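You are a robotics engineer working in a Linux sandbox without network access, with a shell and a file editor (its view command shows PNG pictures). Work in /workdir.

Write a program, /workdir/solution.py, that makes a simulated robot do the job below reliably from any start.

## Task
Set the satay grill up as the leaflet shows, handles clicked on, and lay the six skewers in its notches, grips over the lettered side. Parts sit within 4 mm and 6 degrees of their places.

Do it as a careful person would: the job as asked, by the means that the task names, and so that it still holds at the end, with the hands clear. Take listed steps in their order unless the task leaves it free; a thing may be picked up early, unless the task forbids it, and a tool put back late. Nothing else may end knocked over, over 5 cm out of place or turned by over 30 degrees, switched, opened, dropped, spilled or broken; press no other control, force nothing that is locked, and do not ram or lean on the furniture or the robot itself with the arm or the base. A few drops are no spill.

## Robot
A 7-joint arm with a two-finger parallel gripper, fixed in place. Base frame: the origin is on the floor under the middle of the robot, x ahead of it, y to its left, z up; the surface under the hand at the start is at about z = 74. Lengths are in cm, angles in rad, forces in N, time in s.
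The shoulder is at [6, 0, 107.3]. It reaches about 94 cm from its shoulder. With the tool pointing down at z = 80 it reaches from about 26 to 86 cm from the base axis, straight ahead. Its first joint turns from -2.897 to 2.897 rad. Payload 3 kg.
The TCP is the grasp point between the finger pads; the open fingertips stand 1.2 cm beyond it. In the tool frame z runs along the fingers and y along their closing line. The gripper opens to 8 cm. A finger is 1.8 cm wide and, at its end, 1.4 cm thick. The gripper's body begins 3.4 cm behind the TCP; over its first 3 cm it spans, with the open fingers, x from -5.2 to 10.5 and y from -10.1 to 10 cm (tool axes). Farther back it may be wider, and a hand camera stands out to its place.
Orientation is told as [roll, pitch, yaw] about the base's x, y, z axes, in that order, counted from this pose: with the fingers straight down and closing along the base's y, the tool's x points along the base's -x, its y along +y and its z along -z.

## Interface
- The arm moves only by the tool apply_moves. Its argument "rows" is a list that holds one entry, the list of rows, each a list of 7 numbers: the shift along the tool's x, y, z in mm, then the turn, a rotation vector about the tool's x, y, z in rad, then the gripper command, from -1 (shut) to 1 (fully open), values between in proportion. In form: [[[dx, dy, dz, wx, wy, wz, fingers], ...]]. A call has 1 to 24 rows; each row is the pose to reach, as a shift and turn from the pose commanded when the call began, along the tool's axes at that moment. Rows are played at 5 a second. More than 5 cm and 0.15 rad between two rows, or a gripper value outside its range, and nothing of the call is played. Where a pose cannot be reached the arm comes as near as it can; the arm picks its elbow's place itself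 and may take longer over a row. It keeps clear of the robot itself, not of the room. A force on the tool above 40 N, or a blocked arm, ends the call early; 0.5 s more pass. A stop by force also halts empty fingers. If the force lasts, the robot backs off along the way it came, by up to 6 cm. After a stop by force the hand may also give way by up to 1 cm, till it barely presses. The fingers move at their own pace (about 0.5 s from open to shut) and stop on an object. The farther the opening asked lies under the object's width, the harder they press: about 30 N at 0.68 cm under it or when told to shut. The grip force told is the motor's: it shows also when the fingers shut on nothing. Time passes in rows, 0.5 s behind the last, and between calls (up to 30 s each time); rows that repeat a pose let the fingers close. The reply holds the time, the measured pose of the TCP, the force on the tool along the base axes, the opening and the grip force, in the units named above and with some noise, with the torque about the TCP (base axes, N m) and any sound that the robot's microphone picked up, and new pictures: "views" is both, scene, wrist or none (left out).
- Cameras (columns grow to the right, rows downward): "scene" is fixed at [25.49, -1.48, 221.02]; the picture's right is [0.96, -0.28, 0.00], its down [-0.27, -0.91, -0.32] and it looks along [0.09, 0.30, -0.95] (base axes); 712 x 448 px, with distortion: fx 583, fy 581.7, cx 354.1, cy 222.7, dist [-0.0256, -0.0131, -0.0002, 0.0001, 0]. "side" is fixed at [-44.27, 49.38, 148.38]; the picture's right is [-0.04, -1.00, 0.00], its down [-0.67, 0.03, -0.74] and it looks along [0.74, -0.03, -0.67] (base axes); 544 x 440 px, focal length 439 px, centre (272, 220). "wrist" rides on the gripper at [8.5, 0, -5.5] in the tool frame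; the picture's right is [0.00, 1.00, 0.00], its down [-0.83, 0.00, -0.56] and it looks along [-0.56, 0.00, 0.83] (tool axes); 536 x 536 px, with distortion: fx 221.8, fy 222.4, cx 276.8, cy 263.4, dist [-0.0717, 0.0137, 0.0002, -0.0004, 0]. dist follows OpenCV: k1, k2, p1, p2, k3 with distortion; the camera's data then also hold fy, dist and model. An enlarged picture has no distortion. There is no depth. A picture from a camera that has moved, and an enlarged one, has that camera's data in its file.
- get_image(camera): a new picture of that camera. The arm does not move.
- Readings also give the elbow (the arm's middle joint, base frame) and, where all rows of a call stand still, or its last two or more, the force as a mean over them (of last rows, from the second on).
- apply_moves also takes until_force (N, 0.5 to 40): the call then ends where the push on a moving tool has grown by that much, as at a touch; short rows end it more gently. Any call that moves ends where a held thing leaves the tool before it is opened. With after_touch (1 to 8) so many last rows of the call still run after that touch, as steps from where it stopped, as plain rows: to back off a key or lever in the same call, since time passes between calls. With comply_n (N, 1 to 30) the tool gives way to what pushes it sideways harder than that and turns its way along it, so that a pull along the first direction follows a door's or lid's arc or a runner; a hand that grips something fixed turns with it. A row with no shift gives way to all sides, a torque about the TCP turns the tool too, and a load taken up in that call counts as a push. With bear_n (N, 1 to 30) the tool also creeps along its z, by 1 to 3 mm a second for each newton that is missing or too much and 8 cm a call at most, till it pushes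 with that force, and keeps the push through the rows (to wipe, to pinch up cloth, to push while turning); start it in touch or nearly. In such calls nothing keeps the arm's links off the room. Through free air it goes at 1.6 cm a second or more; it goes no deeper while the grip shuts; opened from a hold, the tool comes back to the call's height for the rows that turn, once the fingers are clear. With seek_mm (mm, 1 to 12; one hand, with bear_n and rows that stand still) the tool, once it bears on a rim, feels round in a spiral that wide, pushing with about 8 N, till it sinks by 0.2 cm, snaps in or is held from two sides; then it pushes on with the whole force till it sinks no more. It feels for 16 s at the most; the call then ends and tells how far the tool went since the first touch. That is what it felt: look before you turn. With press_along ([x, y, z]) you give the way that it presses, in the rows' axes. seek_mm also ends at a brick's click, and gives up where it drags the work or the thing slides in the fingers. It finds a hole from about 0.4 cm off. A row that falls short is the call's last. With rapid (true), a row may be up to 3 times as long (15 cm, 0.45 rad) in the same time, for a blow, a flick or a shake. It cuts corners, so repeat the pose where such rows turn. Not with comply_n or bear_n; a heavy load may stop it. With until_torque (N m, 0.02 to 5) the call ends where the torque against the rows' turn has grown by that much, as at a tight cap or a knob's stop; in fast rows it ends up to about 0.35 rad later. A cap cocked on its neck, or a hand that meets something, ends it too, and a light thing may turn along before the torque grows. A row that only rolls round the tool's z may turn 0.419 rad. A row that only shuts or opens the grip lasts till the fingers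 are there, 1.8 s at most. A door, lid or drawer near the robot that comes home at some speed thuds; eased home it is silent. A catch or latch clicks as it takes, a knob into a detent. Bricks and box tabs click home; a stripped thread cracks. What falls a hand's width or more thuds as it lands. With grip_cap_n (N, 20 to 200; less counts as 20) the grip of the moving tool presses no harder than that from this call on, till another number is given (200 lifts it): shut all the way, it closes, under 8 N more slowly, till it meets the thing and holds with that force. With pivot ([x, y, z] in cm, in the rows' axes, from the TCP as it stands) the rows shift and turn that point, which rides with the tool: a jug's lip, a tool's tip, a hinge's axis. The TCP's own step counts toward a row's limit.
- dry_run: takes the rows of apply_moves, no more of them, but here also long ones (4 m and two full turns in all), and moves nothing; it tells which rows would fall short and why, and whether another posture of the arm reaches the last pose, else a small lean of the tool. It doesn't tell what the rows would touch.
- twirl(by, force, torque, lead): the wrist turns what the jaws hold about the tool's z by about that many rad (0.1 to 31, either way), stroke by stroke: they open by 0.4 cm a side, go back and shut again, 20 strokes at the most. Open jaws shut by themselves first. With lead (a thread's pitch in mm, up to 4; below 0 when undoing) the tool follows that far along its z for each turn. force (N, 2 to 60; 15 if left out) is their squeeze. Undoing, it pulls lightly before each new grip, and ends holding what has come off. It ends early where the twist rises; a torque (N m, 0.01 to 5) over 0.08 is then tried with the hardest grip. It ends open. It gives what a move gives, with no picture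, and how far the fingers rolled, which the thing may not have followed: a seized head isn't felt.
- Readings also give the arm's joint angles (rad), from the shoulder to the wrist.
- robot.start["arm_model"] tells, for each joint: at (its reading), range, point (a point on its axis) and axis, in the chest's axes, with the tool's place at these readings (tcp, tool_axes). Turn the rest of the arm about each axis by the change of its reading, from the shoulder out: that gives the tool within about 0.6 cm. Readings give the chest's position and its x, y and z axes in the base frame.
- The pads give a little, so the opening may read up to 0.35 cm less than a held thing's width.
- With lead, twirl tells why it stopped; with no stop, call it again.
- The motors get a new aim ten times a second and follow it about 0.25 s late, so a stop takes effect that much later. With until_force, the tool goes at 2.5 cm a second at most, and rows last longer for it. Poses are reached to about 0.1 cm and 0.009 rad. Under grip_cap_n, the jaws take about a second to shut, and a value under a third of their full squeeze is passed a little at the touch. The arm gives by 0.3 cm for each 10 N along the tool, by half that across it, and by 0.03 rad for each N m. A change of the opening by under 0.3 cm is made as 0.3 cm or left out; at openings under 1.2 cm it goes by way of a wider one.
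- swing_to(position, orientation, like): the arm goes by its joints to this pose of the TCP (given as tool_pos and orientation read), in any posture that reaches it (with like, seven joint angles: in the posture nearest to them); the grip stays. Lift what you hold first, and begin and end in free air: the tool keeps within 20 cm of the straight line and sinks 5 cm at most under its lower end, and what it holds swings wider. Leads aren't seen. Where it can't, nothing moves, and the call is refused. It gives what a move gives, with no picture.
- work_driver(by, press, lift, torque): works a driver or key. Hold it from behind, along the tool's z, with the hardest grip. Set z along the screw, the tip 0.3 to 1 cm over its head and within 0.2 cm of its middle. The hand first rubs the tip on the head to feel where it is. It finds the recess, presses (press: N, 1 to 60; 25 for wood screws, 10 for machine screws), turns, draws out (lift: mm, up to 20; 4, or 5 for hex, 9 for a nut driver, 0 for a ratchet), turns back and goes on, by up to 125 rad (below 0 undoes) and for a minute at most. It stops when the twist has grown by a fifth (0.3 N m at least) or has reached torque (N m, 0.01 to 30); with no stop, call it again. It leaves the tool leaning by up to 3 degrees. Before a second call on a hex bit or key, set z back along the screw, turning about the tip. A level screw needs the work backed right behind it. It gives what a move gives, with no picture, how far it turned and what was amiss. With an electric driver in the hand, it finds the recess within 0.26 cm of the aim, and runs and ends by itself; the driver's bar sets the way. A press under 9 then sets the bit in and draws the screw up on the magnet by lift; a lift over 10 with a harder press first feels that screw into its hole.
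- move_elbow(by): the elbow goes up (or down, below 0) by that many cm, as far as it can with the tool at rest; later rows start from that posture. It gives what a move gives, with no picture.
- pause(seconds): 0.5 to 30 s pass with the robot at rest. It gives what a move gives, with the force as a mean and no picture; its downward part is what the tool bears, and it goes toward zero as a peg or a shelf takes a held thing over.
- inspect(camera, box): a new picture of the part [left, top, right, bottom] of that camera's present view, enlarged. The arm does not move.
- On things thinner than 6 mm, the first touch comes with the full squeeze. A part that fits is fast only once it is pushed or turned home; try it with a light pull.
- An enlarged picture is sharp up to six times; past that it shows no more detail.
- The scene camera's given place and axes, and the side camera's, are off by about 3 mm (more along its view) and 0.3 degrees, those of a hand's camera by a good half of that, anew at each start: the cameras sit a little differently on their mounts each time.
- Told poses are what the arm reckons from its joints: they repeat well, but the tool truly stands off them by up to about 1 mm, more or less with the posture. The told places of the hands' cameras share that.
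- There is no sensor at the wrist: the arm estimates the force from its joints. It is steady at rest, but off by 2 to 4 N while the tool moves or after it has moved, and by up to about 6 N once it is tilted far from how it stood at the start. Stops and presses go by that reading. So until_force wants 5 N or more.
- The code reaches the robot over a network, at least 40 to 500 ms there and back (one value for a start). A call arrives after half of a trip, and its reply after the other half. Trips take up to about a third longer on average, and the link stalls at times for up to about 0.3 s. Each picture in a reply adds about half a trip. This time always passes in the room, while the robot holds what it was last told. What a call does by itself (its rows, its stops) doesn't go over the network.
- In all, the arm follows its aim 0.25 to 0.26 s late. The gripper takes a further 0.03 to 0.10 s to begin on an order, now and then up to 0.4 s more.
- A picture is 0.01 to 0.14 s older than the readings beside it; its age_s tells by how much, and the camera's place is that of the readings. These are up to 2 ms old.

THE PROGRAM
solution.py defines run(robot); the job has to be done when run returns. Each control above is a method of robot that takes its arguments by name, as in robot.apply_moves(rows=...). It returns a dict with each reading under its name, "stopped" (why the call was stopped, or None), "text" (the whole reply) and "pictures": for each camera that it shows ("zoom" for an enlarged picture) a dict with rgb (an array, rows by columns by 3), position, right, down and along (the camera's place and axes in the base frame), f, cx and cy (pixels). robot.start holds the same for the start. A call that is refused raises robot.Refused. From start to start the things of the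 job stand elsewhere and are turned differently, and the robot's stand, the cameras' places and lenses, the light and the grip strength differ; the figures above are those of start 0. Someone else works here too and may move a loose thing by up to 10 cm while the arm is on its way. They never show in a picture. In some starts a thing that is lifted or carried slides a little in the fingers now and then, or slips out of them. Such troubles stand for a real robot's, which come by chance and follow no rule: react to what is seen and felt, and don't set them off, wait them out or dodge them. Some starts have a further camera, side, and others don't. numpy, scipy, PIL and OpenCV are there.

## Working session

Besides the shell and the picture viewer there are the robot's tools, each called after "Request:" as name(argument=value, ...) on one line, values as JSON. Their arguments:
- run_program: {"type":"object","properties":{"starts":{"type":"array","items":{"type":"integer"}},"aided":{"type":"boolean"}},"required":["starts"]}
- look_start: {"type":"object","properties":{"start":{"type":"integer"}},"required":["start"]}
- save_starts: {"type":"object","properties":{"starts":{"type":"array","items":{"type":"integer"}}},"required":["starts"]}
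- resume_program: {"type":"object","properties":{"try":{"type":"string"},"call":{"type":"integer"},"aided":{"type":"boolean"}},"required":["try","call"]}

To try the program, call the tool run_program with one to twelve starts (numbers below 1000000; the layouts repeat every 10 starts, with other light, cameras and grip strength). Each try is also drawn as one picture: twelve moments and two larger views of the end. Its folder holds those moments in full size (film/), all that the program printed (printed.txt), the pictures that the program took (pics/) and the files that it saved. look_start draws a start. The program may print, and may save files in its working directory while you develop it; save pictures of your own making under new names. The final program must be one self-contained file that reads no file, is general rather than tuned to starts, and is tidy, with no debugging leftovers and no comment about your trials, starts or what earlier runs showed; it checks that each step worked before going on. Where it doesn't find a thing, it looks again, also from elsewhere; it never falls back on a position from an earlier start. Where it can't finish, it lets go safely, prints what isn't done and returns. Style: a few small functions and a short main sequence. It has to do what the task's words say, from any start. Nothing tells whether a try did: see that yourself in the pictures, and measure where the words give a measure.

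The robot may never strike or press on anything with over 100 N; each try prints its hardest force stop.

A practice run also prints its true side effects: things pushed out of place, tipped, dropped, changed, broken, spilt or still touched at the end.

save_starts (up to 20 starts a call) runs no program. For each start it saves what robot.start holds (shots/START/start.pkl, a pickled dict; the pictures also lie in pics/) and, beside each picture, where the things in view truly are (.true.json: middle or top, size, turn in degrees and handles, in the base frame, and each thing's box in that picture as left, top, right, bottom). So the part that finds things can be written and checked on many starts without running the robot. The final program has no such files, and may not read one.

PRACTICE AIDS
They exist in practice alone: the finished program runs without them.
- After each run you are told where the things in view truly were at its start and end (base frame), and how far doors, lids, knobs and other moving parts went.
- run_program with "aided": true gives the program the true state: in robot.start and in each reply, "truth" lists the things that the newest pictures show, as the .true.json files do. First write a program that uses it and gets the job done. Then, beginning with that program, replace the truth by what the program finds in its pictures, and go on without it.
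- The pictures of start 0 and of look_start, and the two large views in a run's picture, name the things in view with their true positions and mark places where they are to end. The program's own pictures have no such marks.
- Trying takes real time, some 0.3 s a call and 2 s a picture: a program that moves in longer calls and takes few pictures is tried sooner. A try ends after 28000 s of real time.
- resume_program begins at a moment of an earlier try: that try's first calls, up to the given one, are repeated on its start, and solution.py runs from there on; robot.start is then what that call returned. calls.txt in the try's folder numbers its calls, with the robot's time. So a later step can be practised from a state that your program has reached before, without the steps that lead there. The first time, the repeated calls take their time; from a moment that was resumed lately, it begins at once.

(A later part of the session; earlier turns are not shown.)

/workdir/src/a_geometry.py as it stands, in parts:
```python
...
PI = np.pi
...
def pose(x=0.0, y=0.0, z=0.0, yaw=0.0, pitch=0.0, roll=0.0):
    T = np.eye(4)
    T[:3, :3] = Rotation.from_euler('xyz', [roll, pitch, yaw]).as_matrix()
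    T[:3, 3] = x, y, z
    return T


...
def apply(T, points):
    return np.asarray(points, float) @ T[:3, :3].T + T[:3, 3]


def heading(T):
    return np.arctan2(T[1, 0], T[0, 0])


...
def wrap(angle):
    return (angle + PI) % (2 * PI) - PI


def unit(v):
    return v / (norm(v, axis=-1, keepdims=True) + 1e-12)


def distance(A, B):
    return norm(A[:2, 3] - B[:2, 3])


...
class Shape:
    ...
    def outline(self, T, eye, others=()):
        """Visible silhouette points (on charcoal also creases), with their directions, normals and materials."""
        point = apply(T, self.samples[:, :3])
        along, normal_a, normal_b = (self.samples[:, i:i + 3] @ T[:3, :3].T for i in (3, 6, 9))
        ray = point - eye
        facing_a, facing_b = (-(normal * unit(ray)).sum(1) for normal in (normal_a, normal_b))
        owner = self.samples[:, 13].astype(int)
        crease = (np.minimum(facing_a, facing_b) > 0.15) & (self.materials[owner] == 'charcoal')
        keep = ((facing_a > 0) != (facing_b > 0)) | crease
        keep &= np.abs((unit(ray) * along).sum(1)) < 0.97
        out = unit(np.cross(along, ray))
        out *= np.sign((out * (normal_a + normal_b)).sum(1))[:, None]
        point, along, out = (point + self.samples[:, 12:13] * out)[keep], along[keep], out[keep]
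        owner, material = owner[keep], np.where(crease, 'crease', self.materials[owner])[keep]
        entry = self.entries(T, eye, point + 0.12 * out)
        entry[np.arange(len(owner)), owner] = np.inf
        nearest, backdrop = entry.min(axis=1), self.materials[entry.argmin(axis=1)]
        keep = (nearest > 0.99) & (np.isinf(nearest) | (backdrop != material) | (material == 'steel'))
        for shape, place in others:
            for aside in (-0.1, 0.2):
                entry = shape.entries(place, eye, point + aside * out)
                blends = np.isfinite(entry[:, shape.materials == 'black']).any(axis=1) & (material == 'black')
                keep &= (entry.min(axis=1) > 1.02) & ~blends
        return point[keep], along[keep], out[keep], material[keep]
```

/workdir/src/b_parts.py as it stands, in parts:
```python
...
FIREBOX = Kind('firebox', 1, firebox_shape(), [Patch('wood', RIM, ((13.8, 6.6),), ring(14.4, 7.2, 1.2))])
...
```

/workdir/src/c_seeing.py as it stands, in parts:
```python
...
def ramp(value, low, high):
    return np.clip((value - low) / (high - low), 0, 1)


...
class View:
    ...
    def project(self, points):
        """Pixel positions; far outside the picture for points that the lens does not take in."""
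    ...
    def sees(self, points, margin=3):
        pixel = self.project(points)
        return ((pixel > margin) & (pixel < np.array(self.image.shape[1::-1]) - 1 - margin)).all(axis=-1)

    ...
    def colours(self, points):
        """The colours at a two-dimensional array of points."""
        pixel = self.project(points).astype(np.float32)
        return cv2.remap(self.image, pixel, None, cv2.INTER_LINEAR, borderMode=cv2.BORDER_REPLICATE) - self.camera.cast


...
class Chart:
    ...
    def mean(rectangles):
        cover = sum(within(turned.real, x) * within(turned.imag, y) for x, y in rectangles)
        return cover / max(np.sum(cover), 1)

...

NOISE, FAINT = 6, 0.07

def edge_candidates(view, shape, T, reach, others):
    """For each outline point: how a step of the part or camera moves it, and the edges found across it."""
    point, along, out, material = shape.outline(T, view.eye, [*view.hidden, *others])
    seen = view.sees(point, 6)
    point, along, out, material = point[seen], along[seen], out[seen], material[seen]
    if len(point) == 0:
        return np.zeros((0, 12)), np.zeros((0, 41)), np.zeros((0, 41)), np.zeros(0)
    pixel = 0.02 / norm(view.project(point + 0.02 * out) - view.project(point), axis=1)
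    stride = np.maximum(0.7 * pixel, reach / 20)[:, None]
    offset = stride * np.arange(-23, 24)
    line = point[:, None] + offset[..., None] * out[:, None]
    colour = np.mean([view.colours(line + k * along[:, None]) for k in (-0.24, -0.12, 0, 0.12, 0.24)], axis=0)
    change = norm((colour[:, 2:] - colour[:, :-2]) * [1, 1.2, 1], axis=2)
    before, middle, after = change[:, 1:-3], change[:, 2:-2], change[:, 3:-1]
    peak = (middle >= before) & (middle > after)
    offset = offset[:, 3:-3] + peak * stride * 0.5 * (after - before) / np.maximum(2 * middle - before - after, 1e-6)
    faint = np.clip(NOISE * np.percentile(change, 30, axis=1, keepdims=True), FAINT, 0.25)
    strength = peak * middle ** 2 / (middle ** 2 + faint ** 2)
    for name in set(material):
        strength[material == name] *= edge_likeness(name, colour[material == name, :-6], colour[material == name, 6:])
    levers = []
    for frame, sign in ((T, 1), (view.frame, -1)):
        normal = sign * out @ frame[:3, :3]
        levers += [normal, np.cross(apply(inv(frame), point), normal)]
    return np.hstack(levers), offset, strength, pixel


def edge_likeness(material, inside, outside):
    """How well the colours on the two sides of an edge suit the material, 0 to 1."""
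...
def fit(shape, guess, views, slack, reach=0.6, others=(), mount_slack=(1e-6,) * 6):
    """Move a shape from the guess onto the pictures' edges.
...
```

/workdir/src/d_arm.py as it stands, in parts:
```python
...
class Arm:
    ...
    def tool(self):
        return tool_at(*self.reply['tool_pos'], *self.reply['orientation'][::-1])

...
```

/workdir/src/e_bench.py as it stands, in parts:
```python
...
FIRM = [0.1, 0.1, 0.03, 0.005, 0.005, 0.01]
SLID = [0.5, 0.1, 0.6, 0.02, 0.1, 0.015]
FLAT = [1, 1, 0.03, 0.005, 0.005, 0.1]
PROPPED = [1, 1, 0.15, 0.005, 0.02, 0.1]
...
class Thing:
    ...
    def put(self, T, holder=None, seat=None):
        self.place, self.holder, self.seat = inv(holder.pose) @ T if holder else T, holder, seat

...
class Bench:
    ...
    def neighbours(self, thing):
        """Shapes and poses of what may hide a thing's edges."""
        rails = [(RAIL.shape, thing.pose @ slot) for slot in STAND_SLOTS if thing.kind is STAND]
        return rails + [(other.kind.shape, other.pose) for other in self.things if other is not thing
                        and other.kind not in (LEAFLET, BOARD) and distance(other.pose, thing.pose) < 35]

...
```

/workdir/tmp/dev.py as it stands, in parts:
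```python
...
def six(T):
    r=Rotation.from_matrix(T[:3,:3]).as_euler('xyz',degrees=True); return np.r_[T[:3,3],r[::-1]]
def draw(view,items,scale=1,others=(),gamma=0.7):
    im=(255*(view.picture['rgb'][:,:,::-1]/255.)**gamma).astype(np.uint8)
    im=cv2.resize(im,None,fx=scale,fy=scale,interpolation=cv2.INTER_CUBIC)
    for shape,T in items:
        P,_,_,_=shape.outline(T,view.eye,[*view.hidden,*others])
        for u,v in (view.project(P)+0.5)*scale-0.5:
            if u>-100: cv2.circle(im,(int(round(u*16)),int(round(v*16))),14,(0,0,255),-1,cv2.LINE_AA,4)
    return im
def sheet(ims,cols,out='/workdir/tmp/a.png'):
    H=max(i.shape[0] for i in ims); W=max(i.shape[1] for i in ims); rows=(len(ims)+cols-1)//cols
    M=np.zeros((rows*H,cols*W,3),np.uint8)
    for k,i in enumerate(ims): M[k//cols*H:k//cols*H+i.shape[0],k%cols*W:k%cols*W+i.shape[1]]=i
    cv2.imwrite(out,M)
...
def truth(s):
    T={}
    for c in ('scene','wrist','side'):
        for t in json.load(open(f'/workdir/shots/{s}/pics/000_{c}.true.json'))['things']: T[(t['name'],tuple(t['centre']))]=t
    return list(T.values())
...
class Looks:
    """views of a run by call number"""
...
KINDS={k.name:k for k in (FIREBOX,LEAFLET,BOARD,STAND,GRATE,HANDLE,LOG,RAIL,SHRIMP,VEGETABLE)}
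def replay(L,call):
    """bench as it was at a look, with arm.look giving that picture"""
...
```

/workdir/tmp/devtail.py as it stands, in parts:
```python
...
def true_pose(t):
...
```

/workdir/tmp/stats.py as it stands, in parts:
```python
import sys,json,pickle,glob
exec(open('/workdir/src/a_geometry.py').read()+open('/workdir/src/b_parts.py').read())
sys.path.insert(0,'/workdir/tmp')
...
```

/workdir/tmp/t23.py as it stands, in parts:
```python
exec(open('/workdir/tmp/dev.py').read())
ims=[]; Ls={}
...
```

Request:
run_program(starts=[40,41,42,44,45,46], aided=true)

```text
start 40: the program ran to its end; ended at 226 s after 170 calls; force stops 0; side effects: none; picture: runs/018_start40/film.png
truly, at the start (base frame, cm): grill firebox middle [39.8, 41.1, 79.1], turned -46.0 degrees; fire grate middle [20.2, 57.0, 76.2], turned 46.0 degrees; charcoal log middle [9.3, 65.1, 75.7], turned 103.0 degrees; charcoal log middle [36.2, 80.6, 75.7], turned 87.0 degrees; charcoal log middle [12.3, 75.1, 75.7], turned -147.0 degrees; charcoal log middle [23.5, 80.1, 75.7], turned 25.0 degrees; notched rail middle [27.5, 29.0, 76.3], turned -41.0 degrees; notched rail middle [30.3, 32.3, 76.3], turned -41.0 degrees; shrimp skewer middle [47.5, 7.2, 75.4], turned -123.0 degrees; vegetable skewer middle [72.4, 19.7, 75.6], turned -150.0 degrees; shrimp skewer middle [56.6, 9.7, 75.5], turned 45.0 degrees; shrimp skewer middle [60.2, 13.3, 75.5], turned 45.0 degrees; vegetable skewer middle [67.7, 38.6, 74.8], turned -143.0 degrees; shrimp skewer middle [63.8, 16.9, 75.5], turned 45.0 degrees; grill handle middle [-5.2, 65.8, 75.2], turned -88.0 degrees; grill handle middle [3.4, 53.8, 75.2], turned 150.0 degrees
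truly, at the end (base frame, cm): grill firebox middle [39.8, 41.1, 79.1], turned -46.0 degrees; fire grate middle [20.2, 57.0, 76.2], turned 46.0 degrees; charcoal log middle [9.3, 65.1, 75.7], turned 103.0 degrees; charcoal log middle [36.2, 80.6, 75.7], turned 87.0 degrees; charcoal log middle [12.3, 75.1, 75.7], turned -147.0 degrees; charcoal log middle [23.5, 80.1, 75.7], turned 25.0 degrees; notched rail middle [27.5, 29.0, 76.3], turned -41.0 degrees; notched rail middle [30.3, 32.3, 76.3], turned -41.0 degrees; shrimp skewer middle [47.5, 7.2, 75.4], turned -123.0 degrees; vegetable skewer middle [72.4, 19.7, 75.6], turned -150.0 degrees; shrimp skewer middle [56.6, 9.7, 75.5], turned 45.0 degrees; shrimp skewer middle [60.2, 13.3, 75.5], turned 45.0 degrees; vegetable skewer middle [67.7, 38.6, 74.8], turned -143.0 degrees; shrimp skewer middle [63.8, 16.9, 75.5], turned 45.0 degrees; grill handle middle [-5.2, 65.8, 75.2], turned -88.0 degrees; grill handle middle [3.5, 53.9, 75.2], turned 150.0 degrees
Trying again: the firebox is not where it was
Trying again: the firebox is not where it was
Trying again: the firebox is not where it was
Trying again: the firebox is not where it was
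Trying again: the firebox is not where it was
Stopped: the firebox is not where it was. Not in place: handle, handle, grate, log, log, log, log, rail, rail, vegetable skewer, shrimp skewer, shrimp skewer, vegetable skewer, shrimp skewer, shrimp skewer

start 41: the program ran to its end; ended at 389 s after 159 calls; force stops 0; side effects: none; picture: runs/018_start41/film.png
truly, at the start (base frame, cm): grill firebox middle [55.6, 33.3, 79.1], turned -47.0 degrees; fire grate middle [35.1, 54.7, 76.2], turned 60.0 degrees; charcoal log middle [18.4, 62.1, 75.7], turned -41.0 degrees; charcoal log middle [37.6, 77.9, 75.7], turned -71.0 degrees; charcoal log middle [22.8, 72.0, 75.7], turned 49.0 degrees; charcoal log middle [55.1, 50.7, 75.7], turned -134.0 degrees; notched rail middle [42.2, 22.3, 76.3], turned -46.0 degrees; notched rail middle [45.4, 25.4, 76.3], turned -46.0 degrees; shrimp skewer middle [64.1, -4.0, 75.1], turned -128.0 degrees; vegetable skewer middle [81.6, 13.4, 75.6], turned 45.0 degrees; shrimp skewer middle [70.7, 2.6, 75.5], turned 45.0 degrees; shrimp skewer middle [74.4, 6.2, 75.5], turned 45.0 degrees; vegetable skewer middle [86.1, 15.4, 75.6], turned -132.0 degrees; shrimp skewer middle [78.0, 9.8, 75.5], turned 45.0 degrees; grill handle middle [9.8, 56.2, 75.2], turned 31.0 degrees; grill handle middle [18.1, 44.9, 75.2], turned 59.0 degrees
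truly, at the end (base frame, cm): grill firebox middle [55.6, 33.3, 79.1], turned -47.0 degrees; fire grate middle [35.1, 54.7, 76.2], turned 60.0 degrees; charcoal log middle [18.4, 62.1, 75.7], turned -41.0 degrees; charcoal log middle [37.6, 77.9, 75.7], turned -71.0 degrees; charcoal log middle [22.8, 72.0, 75.7], turned 49.0 degrees; charcoal log middle [55.1, 50.7, 75.7], turned -134.0 degrees; notched rail middle [42.2, 22.3, 76.3], turned -46.0 degrees; notched rail middle [45.4, 25.4, 76.3], turned -46.0 degrees; shrimp skewer middle [64.1, -4.0, 75.1], turned -128.0 degrees; vegetable skewer middle [81.6, 13.4, 75.6], turned 45.0 degrees; shrimp skewer middle [70.7, 2.6, 75.5], turned 45.0 degrees; shrimp skewer middle [74.4, 6.2, 75.5], turned 45.0 degrees; vegetable skewer middle [86.1, 15.4, 75.6], turned -132.0 degrees; shrimp skewer middle [78.0, 9.8, 75.5], turned 45.0 degrees; grill handle middle [10.0, 56.1, 75.2], turned 29.0 degrees; grill handle middle [29.8, 38.3, 75.5], turned 8.0 degrees
Trying again: the firebox is not where it was
Trying again: the arm was stopped on its way (stopped in row 14: the held thing left the tool; the commanded pose is now the measured one)
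Trying again: the firebox is not where it was
Trying again: the firebox is not where it was
Trying again: the firebox is not where it was
Stopped: the firebox is not where it was. Not in place: handle, handle, grate, log, log, log, log, rail, rail, vegetable skewer, shrimp skewer, shrimp skewer, vegetable skewer, shrimp skewer, shrimp skewer

start 42: the program ran to its end; ended at 806 s after 546 calls; force stops 0; side effects: none; picture: runs/018_start42/film.png
truly, at the start (base frame, cm): grill firebox middle [46.8, 34.4, 79.1], turned -51.0 degrees; fire grate middle [28.2, 53.8, 76.2], turned 49.0 degrees; charcoal log middle [5.3, 55.6, 75.7], turned -61.0 degrees; charcoal log middle [43.1, 79.4, 75.7], turned -140.0 degrees; charcoal log middle [37.4, 74.4, 75.7], turned -138.0 degrees; charcoal log middle [58.0, 48.3, 75.7], turned 3.0 degrees; notched rail middle [37.1, 17.5, 76.3], turned -50.0 degrees; notched rail middle [40.5, 20.3, 76.3], turned -50.0 degrees; shrimp skewer middle [58.3, -5.4, 75.1], turned -142.0 degrees; vegetable skewer middle [75.6, 11.9, 75.6], turned 40.0 degrees; shrimp skewer middle [63.8, 2.1, 75.5], turned 40.0 degrees; shrimp skewer middle [67.7, 5.4, 75.5], turned 40.0 degrees; vegetable skewer middle [72.3, 37.4, 74.8], turned -136.0 degrees; shrimp skewer middle [71.7, 8.6, 75.5], turned 40.0 degrees; grill handle middle [16.0, 39.3, 75.2], turned 79.0 degrees; grill handle middle [17.9, 60.5, 75.2], turned 118.0 degrees
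truly, at the end (base frame, cm): grill firebox middle [46.8, 34.3, 79.1], turned -51.0 degrees; fire grate middle [46.8, 34.3, 80.4], turned -52.0 degrees; charcoal log middle [40.9, 41.8, 80.5], turned -54.0 degrees; charcoal log middle [49.2, 31.3, 80.5], turned 129.0 degrees; charcoal log middle [44.4, 37.2, 80.5], turned 128.0 degrees; charcoal log middle [52.6, 27.0, 80.5], turned 129.0 degrees; notched rail middle [41.9, 30.3, 84.0], turned 129.0 degrees; notched rail middle [51.7, 38.2, 84.0], turned 129.0 degrees; shrimp skewer middle [51.9, 24.0, 85.0], turned -52.0 degrees; vegetable skewer middle [40.6, 37.9, 85.0], turned -51.0 degrees; shrimp skewer middle [37.8, 41.4, 85.0], turned -51.0 degrees; shrimp skewer middle [43.5, 34.4, 85.0], turned -51.0 degrees; vegetable skewer middle [49.0, 27.4, 85.0], turned -51.0 degrees; shrimp skewer middle [46.3, 30.9, 85.0], turned -51.0 degrees; grill handle middle [36.6, 47.0, 81.7], turned -51.0 degrees; grill handle middle [57.0, 21.6, 81.7], turned 130.0 degrees
Trying again: the arm was stopped on its way (stopped in row 3: the held thing left the tool; the commanded pose is now the measured one)
Trying again: the arm was stopped on its way (stopped in row 4: the held thing left the tool; the commanded pose is now the measured one)
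Trying again: a shrimp skewer is not in its place

start 44: the program ran to its end; ended at 344 s after 194 calls; force stops 2, the hardest at 43 N; side effects: none; picture: runs/018_start44/film.png
truly, at the start (base frame, cm): grill firebox middle [58.7, 22.5, 79.1], turned -41.0 degrees; fire grate middle [37.7, 39.0, 76.2], turned 48.0 degrees; charcoal log middle [16.9, 55.0, 75.7], turned -80.0 degrees; charcoal log middle [42.0, 71.8, 75.7], turned -67.0 degrees; charcoal log middle [33.5, 63.1, 75.7], turned 123.0 degrees; charcoal log middle [29.2, 50.2, 75.7], turned -68.0 degrees; notched rail middle [42.2, 8.3, 76.3], turned -49.0 degrees; notched rail middle [45.5, 11.2, 76.3], turned -49.0 degrees; shrimp skewer middle [61.3, -14.3, 75.2], turned -135.0 degrees; vegetable skewer middle [82.6, -1.9, 75.6], turned 45.0 degrees; shrimp skewer middle [71.8, -12.7, 75.5], turned 45.0 degrees; shrimp skewer middle [75.4, -9.1, 75.5], turned 45.0 degrees; vegetable skewer middle [86.2, 1.7, 75.6], turned 45.0 degrees; shrimp skewer middle [79.0, -5.5, 75.5], turned 45.0 degrees; grill handle middle [13.9, 40.1, 75.2], turned -78.0 degrees; grill handle middle [25.9, 24.2, 75.2], turned -106.0 degrees
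truly, at the end (base frame, cm): grill firebox middle [58.7, 22.5, 79.1], turned -41.0 degrees; fire grate middle [37.7, 39.0, 76.2], turned 48.0 degrees; charcoal log middle [16.9, 55.0, 75.7], turned -80.0 degrees; charcoal log middle [42.0, 71.8, 75.7], turned -67.0 degrees; charcoal log middle [33.5, 63.1, 75.7], turned 123.0 degrees; charcoal log middle [29.2, 50.2, 75.7], turned -68.0 degrees; notched rail middle [42.2, 8.3, 76.3], turned -49.0 degrees; notched rail middle [45.5, 11.2, 76.3], turned -49.0 degrees; shrimp skewer middle [61.3, -14.3, 75.2], turned -135.0 degrees; vegetable skewer middle [82.6, -1.9, 75.6], turned 45.0 degrees; shrimp skewer middle [71.8, -12.7, 75.5], turned 45.0 degrees; shrimp skewer middle [75.4, -9.1, 75.5], turned 45.0 degrees; vegetable skewer middle [86.2, 1.7, 75.6], turned 45.0 degrees; shrimp skewer middle [79.0, -5.5, 75.5], turned 45.0 degrees; grill handle middle [46.3, 33.3, 84.1], turned -41.0 degrees; grill handle middle [46.4, 33.2, 81.7], turned 138.0 degrees
Trying again: a handle is not in its place
Trying again: a handle does not click on
Trying again: the handle is not where it was
Trying again: the handle is not where it was
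Trying again: no handle was found
Stopped: no handle was found. Not in place: handle, handle, grate, log, log, log, log, rail, rail, vegetable skewer, shrimp skewer, shrimp skewer, vegetable skewer, shrimp skewer, shrimp skewer

start 45: the program ran to its end; ended at 432 s after 246 calls; force stops 0; side effects: none; picture: runs/018_start45/film.png
truly, at the start (base frame, cm): grill firebox middle [47.7, 41.4, 79.1], turned -40.0 degrees; fire grate middle [31.5, 60.9, 76.2], turned 46.0 degrees; charcoal log middle [5.0, 70.5, 75.7], turned -13.0 degrees; charcoal log middle [19.4, 74.0, 75.7], turned -112.0 degrees; charcoal log middle [51.2, 59.7, 75.7], turned -41.0 degrees; charcoal log middle [44.1, 78.2, 75.7], turned -141.0 degrees; notched rail middle [33.6, 29.8, 76.3], turned -44.0 degrees; notched rail middle [36.6, 33.0, 76.3], turned -44.0 degrees; shrimp skewer middle [60.2, 1.9, 75.5], turned 45.0 degrees; vegetable skewer middle [74.5, 16.4, 75.6], turned 45.0 degrees; shrimp skewer middle [63.8, 5.6, 75.5], turned 45.0 degrees; shrimp skewer middle [67.3, 9.2, 75.5], turned 45.0 degrees; vegetable skewer middle [82.7, 22.6, 75.4], turned -103.0 degrees; shrimp skewer middle [70.9, 12.8, 75.5], turned 45.0 degrees; grill handle middle [9.2, 56.0, 75.2], turned 76.0 degrees; grill handle middle [18.1, 43.9, 75.2], turned 54.0 degrees
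truly, at the end (base frame, cm): grill firebox middle [47.7, 41.4, 79.1], turned -40.0 degrees; fire grate middle [47.7, 41.4, 80.4], turned -40.0 degrees; charcoal log middle [40.6, 47.4, 80.5], turned -40.0 degrees; charcoal log middle [44.8, 43.8, 80.5], turned 140.0 degrees; charcoal log middle [55.1, 35.4, 80.5], turned -33.0 degrees; charcoal log middle [50.6, 39.0, 80.5], turned 140.0 degrees; notched rail middle [33.6, 29.8, 76.3], turned -44.0 degrees; notched rail middle [36.6, 33.0, 76.3], turned -44.0 degrees; shrimp skewer middle [60.2, 1.9, 75.5], turned 45.0 degrees; vegetable skewer middle [74.5, 16.4, 75.6], turned 45.0 degrees; shrimp skewer middle [63.8, 5.6, 75.5], turned 45.0 degrees; shrimp skewer middle [67.3, 9.2, 75.5], turned 45.0 degrees; vegetable skewer middle [82.7, 22.6, 75.4], turned -103.0 degrees; shrimp skewer middle [70.9, 12.8, 75.5], turned 45.0 degrees; grill handle middle [60.1, 30.9, 81.7], turned -41.0 degrees; grill handle middle [35.2, 51.9, 81.7], turned -40.0 degrees
Trying again: the arm was stopped on its way (stopped in row 3: the held thing left the tool; the commanded pose is now the measured one)
Trying again: the arm was stopped on its way (stopped in row 3: the held thing left the tool; the commanded pose is now the measured one)
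Trying again: a log is not in its place
Trying again: no log can be reached
Trying again: no log can be reached
Trying again: no log can be reached
Trying again: no log can be reached
Trying again: no log can be reached
Trying again: no log can be reached
Stopped: no log can be reached. Not in place: log, rail, rail, vegetable skewer, shrimp skewer, shrimp skewer, vegetable skewer, shrimp skewer, shrimp skewer

start 46: the program ran to its end; ended at 778 s after 525 calls; force stops 0; side effects: none; picture: runs/018_start46/film.png
truly, at the start (base frame, cm): grill firebox middle [41.5, 40.5, 79.1], turned -42.0 degrees; fire grate middle [22.1, 59.9, 76.2], turned 45.0 degrees; charcoal log middle [3.5, 70.9, 75.7], turned -31.0 degrees; charcoal log middle [16.2, 75.3, 75.7], turned -101.0 degrees; charcoal log middle [37.6, 74.4, 75.7], turned -124.0 degrees; charcoal log middle [25.2, 83.9, 75.7], turned 138.0 degrees; notched rail middle [26.3, 30.0, 76.3], turned -47.0 degrees; notched rail middle [29.5, 33.0, 76.3], turned -47.0 degrees; shrimp skewer middle [50.6, 1.2, 75.2], turned 38.0 degrees; vegetable skewer middle [67.2, 19.7, 75.6], turned 47.0 degrees; shrimp skewer middle [56.7, 8.5, 75.5], turned 47.0 degrees; shrimp skewer middle [60.2, 12.2, 75.5], turned 47.0 degrees; vegetable skewer middle [62.1, 40.7, 74.8], turned -116.0 degrees; shrimp skewer middle [63.7, 15.9, 75.5], turned 47.0 degrees; grill handle middle [2.3, 54.5, 75.2], turned 54.0 degrees; grill handle middle [10.6, 44.1, 75.2], turned 67.0 degrees
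truly, at the end (base frame, cm): grill firebox middle [41.4, 40.5, 79.1], turned -43.0 degrees; fire grate middle [41.5, 40.5, 80.4], turned -43.0 degrees; charcoal log middle [48.4, 34.1, 80.5], turned -39.0 degrees; charcoal log middle [34.6, 46.8, 80.5], turned 137.0 degrees; charcoal log middle [38.6, 43.0, 80.5], turned 137.0 degrees; charcoal log middle [44.1, 37.9, 80.5], turned 138.0 degrees; notched rail middle [37.1, 35.8, 84.0], turned 137.0 degrees; notched rail middle [45.7, 45.2, 84.0], turned 138.0 degrees; shrimp skewer middle [31.5, 46.3, 85.0], turned -42.0 degrees; vegetable skewer middle [34.7, 43.3, 85.0], turned -43.0 degrees; shrimp skewer middle [38.1, 40.3, 85.0], turned -43.0 degrees; shrimp skewer middle [60.3, 12.4, 75.5], turned 47.0 degrees; vegetable skewer middle [62.1, 40.7, 74.8], turned -116.0 degrees; shrimp skewer middle [63.8, 16.1, 75.5], turned 47.0 degrees; grill handle middle [53.4, 29.5, 81.7], turned -43.0 degrees; grill handle middle [29.4, 51.5, 81.7], turned -43.0 degrees
Trying again: the log is not where it was
Trying again: the rail does not go into its place
Trying again: a vegetable skewer is not in its place
Trying again: the arm was stopped on its way (stopped in row 3: the held thing left the tool; the commanded pose is now the measured one)
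Trying again: the fingers met something beside the shrimp skewer
Trying again: the fingers met something beside the shrimp skewer
Trying again: the fingers met something beside the shrimp skewer
Trying again: a shrimp skewer is not in its place
Trying again: the arm was stopped on its way (None)
Trying again: the arm was stopped on its way (None)
Trying again: the arm was stopped on its way (None)
Stopped: the arm was stopped on its way (None). Not in place: vegetable skewer, shrimp skewer, shrimp skewer
```

```bash
cd /workdir; cat > tmp/lg.sh <<'E'
# usage: lg.sh start from-call to-call [grep -v pattern]
d=$(ls -d /workdir/runs/*$1 | tail -1)
awk -v a=${2:-0} -v b=${3:-9999} '{c=substr($1,2)+0; if (c>=a && c<=b) print}' $d/log.txt | grep -v -E "${4:-trial|sits|changed by as much}" | sed -E 's/refit box \[[^]]*\]/box/; s/(load|review) \[[^]]*\]/\1/; s/ firebox$//; s/ q \[.*//; s/ [0-9]+s\]/]/; s/; the commanded pose is now the measured one//' | cut -c1-${W:-170}
E
sh tmp/lg.sh 018_start40 0 60 "trial|sits|finds|seen" | head -20; sh tmp/lg.sh 018_start41 0 60 "trial|sits|finds|seen" | head -14; grep -h "refit box" runs/018_start4[2456]/log.txt | sed -E 's/.* s=([0-9.]+) n=([0-9]+).*/\1 \2/' | awk '$2>=60{h[int($1*10)]++} END{for(i=0;i<=10;i++) printf "%d:%d ",i,h[i]}'; grep END runs/018*/log.txt | cut -c1-200
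```

```text
[14] rough box [39.76 41.13 74.22 134.47 0. 0.] s=0.47 n=1320 err=[0. 0. 0.2 0.5]
[17] reply stopped in row 16: the force on the tool changed by as much as was asked; the commanded pose now lies on the row's line, as far along as the tool got at [44.77
[17] box [39.74 41.15 73.98 -45.81 0. 0.] s=0.54 n=1321 err=[-0.1 0. 0. 0.2] firebox [0.06 -0.09 0.22 0.05 0.11 0.2]
[26] PLAN handle [3.23 53.78 73.97 59.83 0.01 0.02] grip [0. 0. 2.4 0. 0. 0.] 3.800 None
[29] locate [3.43 53.77 73.98 60.33 0.02 -0.01] s=1.00 n=166 err=[0. 0. 0. 0.3] handle
[31] locate [3.43 53.83 73.97 60.39 0.04 0.] s=1.00 n=102 err=[0. 0. 0. 0.4] handle
[35] pinch handle 0.048 2.120 33.100
[38] load s=0.96 n=74 err=[-0.1 0. -0.1 -0.6] handle moved [0.01 -0.02 0. 0.13 -0.02 0.]
[38] box s=0.56 n=140 err=[0. 0. 0. 0.2]
[40] load s=0.91 n=74 err=[-0.1 0. -0.1 -0.4] handle moved [-0.01 0. 0. 0.06 -0.02 0.]
[40] box s=0.39 n=123 err=[0. 0. 0. 0.2]
[40] TROUBLE the firebox is not where it was
[49] PLAN handle [3.43 53.83 73.97 60.39 0.04 0.] grip [0. 0. 2.4 0. 0. 0.] 3.800 None
[52] locate [3.37 53.83 73.97 60.35 0.05 0.01] s=1.00 n=166 err=[0. 0. 0. 0.3] handle
[54] locate [3.42 53.88 73.97 60.45 0.07 0.05] s=1.00 n=134 err=[-0.1 0. 0. 0.4] handle
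[57] pinch handle -0.031 2.120 32.700
[60] load s=0.96 n=76 err=[-0.1 0. 0. 0.] handle moved [0.01 0.02 0.01 -0.13 -0.03 0.]
[60] box s=0.56 n=136 err=[-0.1 -0.1 0. 0.2]
[13] rough box [55.62 33.27 73.95 132.14 0. 0.] s=0.50 n=1327 err=[0. 0. 0. -0.9]
[16] reply stopped in row 14: the force on the tool changed by as much as was asked; the commanded pose now lies on the row's line, as far along as the tool got at [60.97
[16] box [55.62 33.26 74.04 -47.65 0. 0.] s=0.53 n=1330 err=[0. 0. 0. -0.7] firebox [-0.07 0.08 -0.17 0. -0.05 0.08]
[24] PLAN handle [17.96 44.83 74.04 149.16 0. -0.03] grip [0. 0. 2.4 0. 0. 0.] 3.800 None
[27] locate [18.07 44.9 74.04 149.25 0.01 -0.03] s=0.99 n=166 err=[0. 0. 0. 0.2] handle
[29] locate [18.01 44.91 74.03 149.28 0.02 -0.03] s=1.00 n=102 err=[0.1 0. 0. 0.3] handle
[33] pinch handle -0.074 2.150 26.000
[36] load s=0.96 n=77 err=[0.1 0. 0. 0.2] handle moved [0.05 0. 0. 0.05 0.02 0.]
[36] box s=0.44 n=145 err=[0. 0. 0. -0.6]
[39] box s=0.49 n=368 err=[0. 0. 0. -0.6]
[39] HUNTED box [45.09 23.73 74.04 -47.61 0. 0.] s=0.65 n=171 err=[-0.2 -14.2 0. -0.6]
[43] load s=1.00 n=76 err=[0.1 0. 0.1 0.3] handle moved [-0.01 0.03 0. -0.16 0. -0.02]
[43] box s=0.23 n=128 err=[-0.2 -14.1 0. -0.5]
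[43] TROUBLE the firebox is not where it was
0:0 1:0 2:0 3:0 4:3 5:12 6:32 7:83 8:21 9:16 10:2 runs/018_start40/log.txt:[167 226s] END worst 53.95 hand-16 [-18.1 -17.2 -6.4] a16 t0; hand16 [-50.7 -17.2 -6.4] a16 t0; grat0 [-25.1 -3.1 -4.2] a-88 t0; log-9 [-29.2 -5.3 -4.8] a-31 t0; log9 [-40.2 2
runs/018_start41/log.txt:[156 388s] END worst 42.41 hand-16 [-5. -15.5 -6.2] a55 t5; hand16 [-37.6 -15.5 -6.2] a55 t5; grat0 [-29.6 -0.4 -4.2] a-73 t0; log-9 [-3.8 11.5 -4.8] a-87 t0; log9 [-22.4 11.5
runs/018_start42/log.txt:[543 805s] END worst 0.28 log-9 [-0.2 0.1 0.] a-3 t0
runs/018_start44/log.txt:[191 338s] END worst 49.99 hand16 [-32.6 0. 0.] a-1 t0; grat0 [-26.7 -1.3 -4.2] a89 t0; log-9 [-31.1 1.6 -4.8] a-27 t0; log9 [-49.7 1.6 -4.8] a-27 t0; log-4 [-36.5 1.6 -4.8] a
runs/018_start45/log.txt:[243 425s] END worst 46.51 log9 [0.2 0.2 0.] a7 t0; rail0 [-3.1 -7.2 -7.7] a-4 t0; rail0 [-3.1 -19.9 -7.7] a-4 t0; vege-7 [41. -1.7 -9.5] a85 t0; shri-11 [45. -6.8 -9.5] a85 t
runs/018_start46/log.txt:[522 778s] END worst 13.56 log9 [0.2 0.1 0.] a4 t0; vege7 [-13.6 -0.1 0.] a0 t0; shri2 [-4.5 0. 0.] a0 t0; shri11 [-13.5 0. 0.] a0 t0
```

```bash
cd /workdir; cat >> tmp/dev.py <<'E'
def drawfit(view,shape,T,others=(),gamma=0.6,scale=1):
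    im=draw(view,[],scale=scale,gamma=gamma)
    P,_,_,_=shape.outline(T,view.eye,[*view.hidden,*others]); P=P[view.sees(P,6)]
    lever,off,st,px=edge_candidates(view,shape,T,0.15,others)
    s=ramp((st*(np.abs(off)<(1.2*px+0.04)[:,None])).max(axis=1),0.15,0.45)
    for (u,v),k in zip((view.project(P)+0.5)*scale-0.5,s): cv2.circle(im,(int(round(u*16)),int(round(v*16))),20,(0,int(255*k),int(255*(1-k))),-1,cv2.LINE_AA,4)
    return im
E
cat > tmp/t24.py <<'E'
exec(open('/workdir/tmp/dev.py').read())
ims=[]
for a in sys.argv[1:]:
    n,c=a.split(':'); L=Looks(n); b,v=replay(L,int(c)); im=drawfit(v,FIREBOX.shape,b.box.pose,b.neighbours(b.box))[:460]; ims.append(im)
    print(a,'cast',v.camera.cast,'rim colour',v.colours(apply(b.box.pose,[[[x,s*7.1,10] for x in (-10,0,10)] for s in (-1,1)])).reshape(-1,3).round(2).tolist())
sheet(ims,3)
E
python tmp/t24.py 018_start40:40 018_start41:39 018_start40:38
```

```text
018_start40:40 cast [0.  0.1 0.1] rim colour [[4.239999771118164, -0.47999998927116394, 0.029999999329447746], [5.039999961853027, 0.009999999776482582, 0.019999999552965164], [5.039999961853027, 0.009999999776482582, 0.019999999552965164], [4.230000019073486, -0.07000000029802322, 0.10999999940395355], [4.260000228881836, -0.11999999731779099, 0.10000000149011612], [4.380000114440918, -0.10000000149011612, 0.10999999940395355]]
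018_start41:39 cast [ 0.  0. -0.] rim colour [[4.010000228881836, -0.5199999809265137, 0.09000000357627869], [4.559999942779541, -0.3499999940395355, 0.029999999329447746], [4.480000019073486, -0.3700000047683716, 0.029999999329447746], [4.349999904632568, -0.10000000149011612, 0.07999999821186066], [4.0, 0.36000001430511475, 0.2800000011920929], [4.460000038146973, -0.11999999731779099, 0.07000000029802322]]
018_start40:38 cast [0.  0.1 0.1] rim colour [[4.329999923706055, -0.4099999964237213, 0.029999999329447746], [4.340000152587891, 0.23999999463558197, 0.30000001192092896], [4.340000152587891, 0.23999999463558197, 0.30000001192092896], [4.309999942779541, -0.18000000715255737, 0.07999999821186066], [4.380000114440918, -0.17000000178813934, 0.07000000029802322], [4.460000038146973, -0.12999999523162842, 0.07999999821186066]]
```

View /workdir/tmp/a.png

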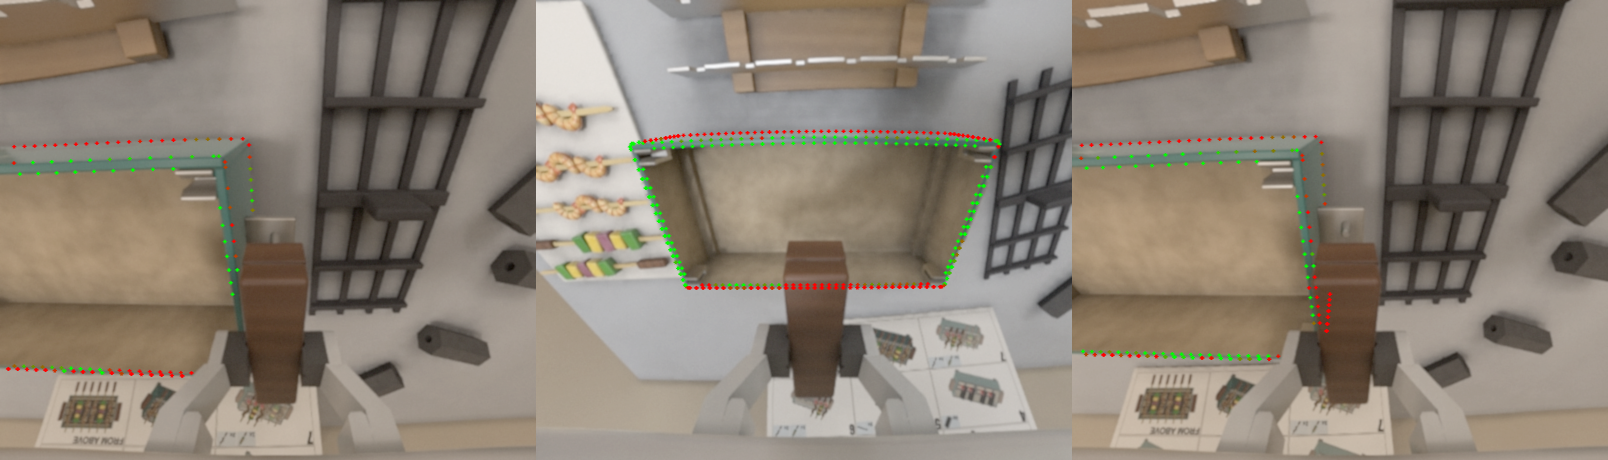

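```bash
cd /workdir; python - <<'E'
s=open('src/c_seeing.py').read()
old=s[s.index("    colour = np.mean([view.colours(line + k * along"):s.index("    before, middle, after")]
s=s.replace(old,'''    taps = np.array([view.colours(line + k * along[:, None]) for k in (-0.24, -0.12, 0, 0.12, 0.24)])
    colour = taps.mean(axis=0)
    change, noise = (norm((c[:, 2:] - c[:, :-2]) * [1, 1.2, 1], axis=2) for c in (colour, (taps[:2] - taps[3:]).sum(axis=0) / 4))
''')
s=s.replace("np.clip(NOISE * np.percentile(change, 30, axis=1, keepdims=True), FAINT, 0.25)","np.clip(NOISE * np.median(noise, axis=1, keepdims=True), FAINT, 0.25)")
s=s.replace('''        strength[material == name] *= edge_likeness(name, colour[material == name, :-6], colour[material == name, 6:])
''','''        own = colour[material == name]
        strength[material == name] *= np.maximum(*(edge_likeness(name, own[:, k:k - 6], own[:, 6:]) for k in (0, 1)))
''')
s=s.replace("NOISE, FAINT = 6, 0.07","NOISE, FAINT = 4, 0.07")
open('src/c_seeing.py','w').write(s)
s=open('src/a_geometry.py').read()
s=s.replace('''        keep &= np.abs((unit(ray) * along).sum(1)) < 0.97
''','''        keep &= np.abs((unit(ray) * along).sum(1)) < 0.97
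        keep &= (np.maximum(facing_a, facing_b) > 0.35) | (self.materials[owner] != 'teal')
''')
open('src/a_geometry.py','w').write(s)
E
cat > tmp/t21.py <<'E'
# fit quality vs truth by kind and situation; guesses are offset from truth. usage: t21.py kinds(comma) runs...
exec(open('/workdir/tmp/dev.py').read())
def note(*a): pass
exec(os.environ.get('SET',''))
rng=np.random.default_rng(0); rows={}; V=os.environ.get('V')
for name in sys.argv[2:]:
    L=Looks(name)
    for r in L.rows:
        c=r[0]; st=r[6]
        if not st or r[1]!='wrist' or c not in L.truths or len(st['things'])<10: continue
        for i,(n,P,h) in enumerate(st['things']):
            if not any(k in n for k in sys.argv[1].split(',')) or 'stand' in n: continue
            W=np.array(P) if h is None else np.array(st['things'][h][1])@np.array(P); tool=np.array(r[3])
            held=i==st['held']
            if held: W=tool@inv(np.array(st['grip']))
            over=h==0 and norm(tool[:2,3]-np.array(st['centre'][:2]))<1.5 and tool[2,3]>95 and st['held'] is None
            if n=='firebox':
                if norm(tool[:2,3]-W[:2,3])>19 or c%3: continue
            elif not over and (norm(apply(W,[KINDS[n].hold.along[0],0,0])[:2]-tool[:2,3])>4.5 or tool[2,3]-W[2,3]>14): continue
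            b,v=replay(L,c); th=b.things[i]; th.put(W)
            if b.held: b.held.put(tool@inv(b.grip))
            tt=[(T,t) for t in L.truths[c] for k,T in [true_pose(t)] if k is th.kind]
            if not tt: continue
            T,t=min(tt,key=lambda p:distance(p[0],W))
            if t['tilt']>1 or distance(T,W)>1.5: continue
            if abs(wrap(heading(T)-heading(W)))>2: T=T@pose(yaw=PI)
            sit='held' if held else 'over' if over else 'box' if h==0 else 'table'
            G=T@pose(*rng.normal(0,[0.2,0.05 if held else 0.15,0.01]),rng.normal(0,0.01 if held else 0.015)); O=b.neighbours(th)
            sl=SLID if held else PROPPED if th.kind.rest else FLAT
            f=fit(th.kind.shape,G,[v],sl,0.8,O); g=fit(th.kind.shape,T@pose(1.8,0,-1.5) if held else T@pose(2.5,2,0,0.3),[v],FIRM if held else sl,0.3 if held else 0.8,O)
            e=six(inv(T)@f.pose); rows.setdefault((n[-6:],sit),[]).append(np.r_[e,f.support,f.points,g.support])
            if V and (norm(e[:2])>0.3 or f.support<0.45): print('  ',name,c,sit,e,f'{f.support:.2f}',f.points)
for k,v in sorted(rows.items()):
    v=np.array(v); print(k,len(v),'mean',v[:,:5].mean(0),'std',v[:,:5].std(0),'max',norm(v[:,:2],axis=1).max().round(1),'s',np.percentile(v[:,6],[0,10,50]),'false',np.percentile(v[:,8],[50,90,100]))
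E
time python tmp/t21.py firebox,handle,grate,log,rail,skewer 018_start40 018_start41 018_start42 018_start44 018_start45 018_start46
```

```text
('grate', 'held') 9 mean [0.01 0.03 0.16 0.28 0.22] std [0.05 0.04 0.03 0.23 0.29] max 0.1 s [0.69 0.74 0.81] false [0.12 0.15 0.15]
('grate', 'over') 37 mean [ 0.01  0.22  0.    0.28 -0.01] std [0.08 0.28 0.01 0.48 0.02] max 1.2 s [0.19 0.26 0.52] false [0.18 0.23 0.27]
('grate', 'table') 10 mean [ 0.07 -0.04  0.03  0.14 -0.11] std [0.05 0.03 0.01 0.07 0.04] max 0.2 s [0.87 0.9  0.93] false [0.13 0.15 0.16]
('handle', 'held') 49 mean [ 0.09  0.02  0.04  0.   -0.05] std [0.06 0.04 0.06 0.29 0.41] max 0.2 s [0.35 0.92 0.98] false [0.17 0.24 0.28]
('handle', 'over') 85 mean [ 0.06  0.03 -0.   -0.02  0.  ] std [0.06 0.15 0.01 0.54 0.01] max 0.5 s [0.   0.9  0.93] false [0.42 0.5  0.62]
('handle', 'table') 47 mean [ 0.05  0.01  0.   -0.03  0.01] std [0.04 0.05 0.01 0.37 0.02] max 0.1 s [0.95 0.99 1.  ] false [0.17 0.21 0.65]
('irebox', 'table') 73 mean [-0.02  0.07  0.02  0.09 -0.  ] std [0.11 0.09 0.02 0.42 0.09] max 0.6 s [0.34 0.74 0.88] false [0.07 0.75 1.  ]
('log', 'held') 36 mean [-0.06  0.02  0.16  0.1   0.9 ] std [0.23 0.06 0.13 0.34 1.55] max 0.9 s [0.53 0.61 0.74] false [0.15 0.26 0.36]
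('log', 'over') 118 mean [-0.04 -0.    0.   -0.   -0.02] std [0.25 0.23 0.01 1.02 0.03] max 1.3 s [0.   0.28 0.89] false [0.24 0.38 0.71]
('log', 'table') 38 mean [ 0.09  0.03  0.    0.03 -0.  ] std [0.08 0.06 0.01 0.29 0.02] max 0.3 s [0.64 0.82 0.87] false [0.13 0.18 0.29]
('rail', 'held') 23 mean [-0.09 -0.01  0.37  0.19  0.06] std [0.17 0.04 0.23 0.36 0.93] max 0.5 s [0.94 0.96 0.97] false [0.82 0.88 0.88]
('rail', 'over') 40 mean [-0.   -0.18  0.   -0.01 -0.01] std [0.12 0.28 0.01 0.42 0.01] max 1.0 s [0.55 0.59 0.85] false [0.33 0.41 0.5 ]
('rail', 'table') 16 mean [ 0.03 -0.04  0.    0.16 -0.02] std [0.06 0.05 0.01 0.27 0.01] max 0.2 s [0.77 0.77 0.96] false [0.25 0.33 0.49]
('skewer', 'box') 17 mean [0.19 0.11 0.03 0.38 0.22] std [0.05 0.15 0.03 0.57 0.27] max 0.4 s [0.73 0.77 0.85] false [0.03 0.11 0.11]
('skewer', 'held') 33 mean [ 0.26  0.05  0.34  0.07 -1.85] std [0.1  0.05 0.13 0.36 1.1 ] max 0.5 s [0.66 0.73 0.81] false [0.32 0.38 0.38]
('skewer', 'over') 47 mean [-0.04  0.09  0.05 -0.19 -0.5 ] std [0.08 0.09 0.02 0.39 0.19] max 0.3 s [0.85 0.91 0.94] false [0.08 0.14 0.27]
('skewer', 'table') 30 mean [ 0.12  0.01 -0.   -0.09 -0.27] std [0.11 0.1  0.03 0.22 0.22] max 0.3 s [0.8  0.91 0.99] false [0.08 0.14 0.15]
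real	1m18.146s
user	1m46.534s
sys	0m1.851s
```

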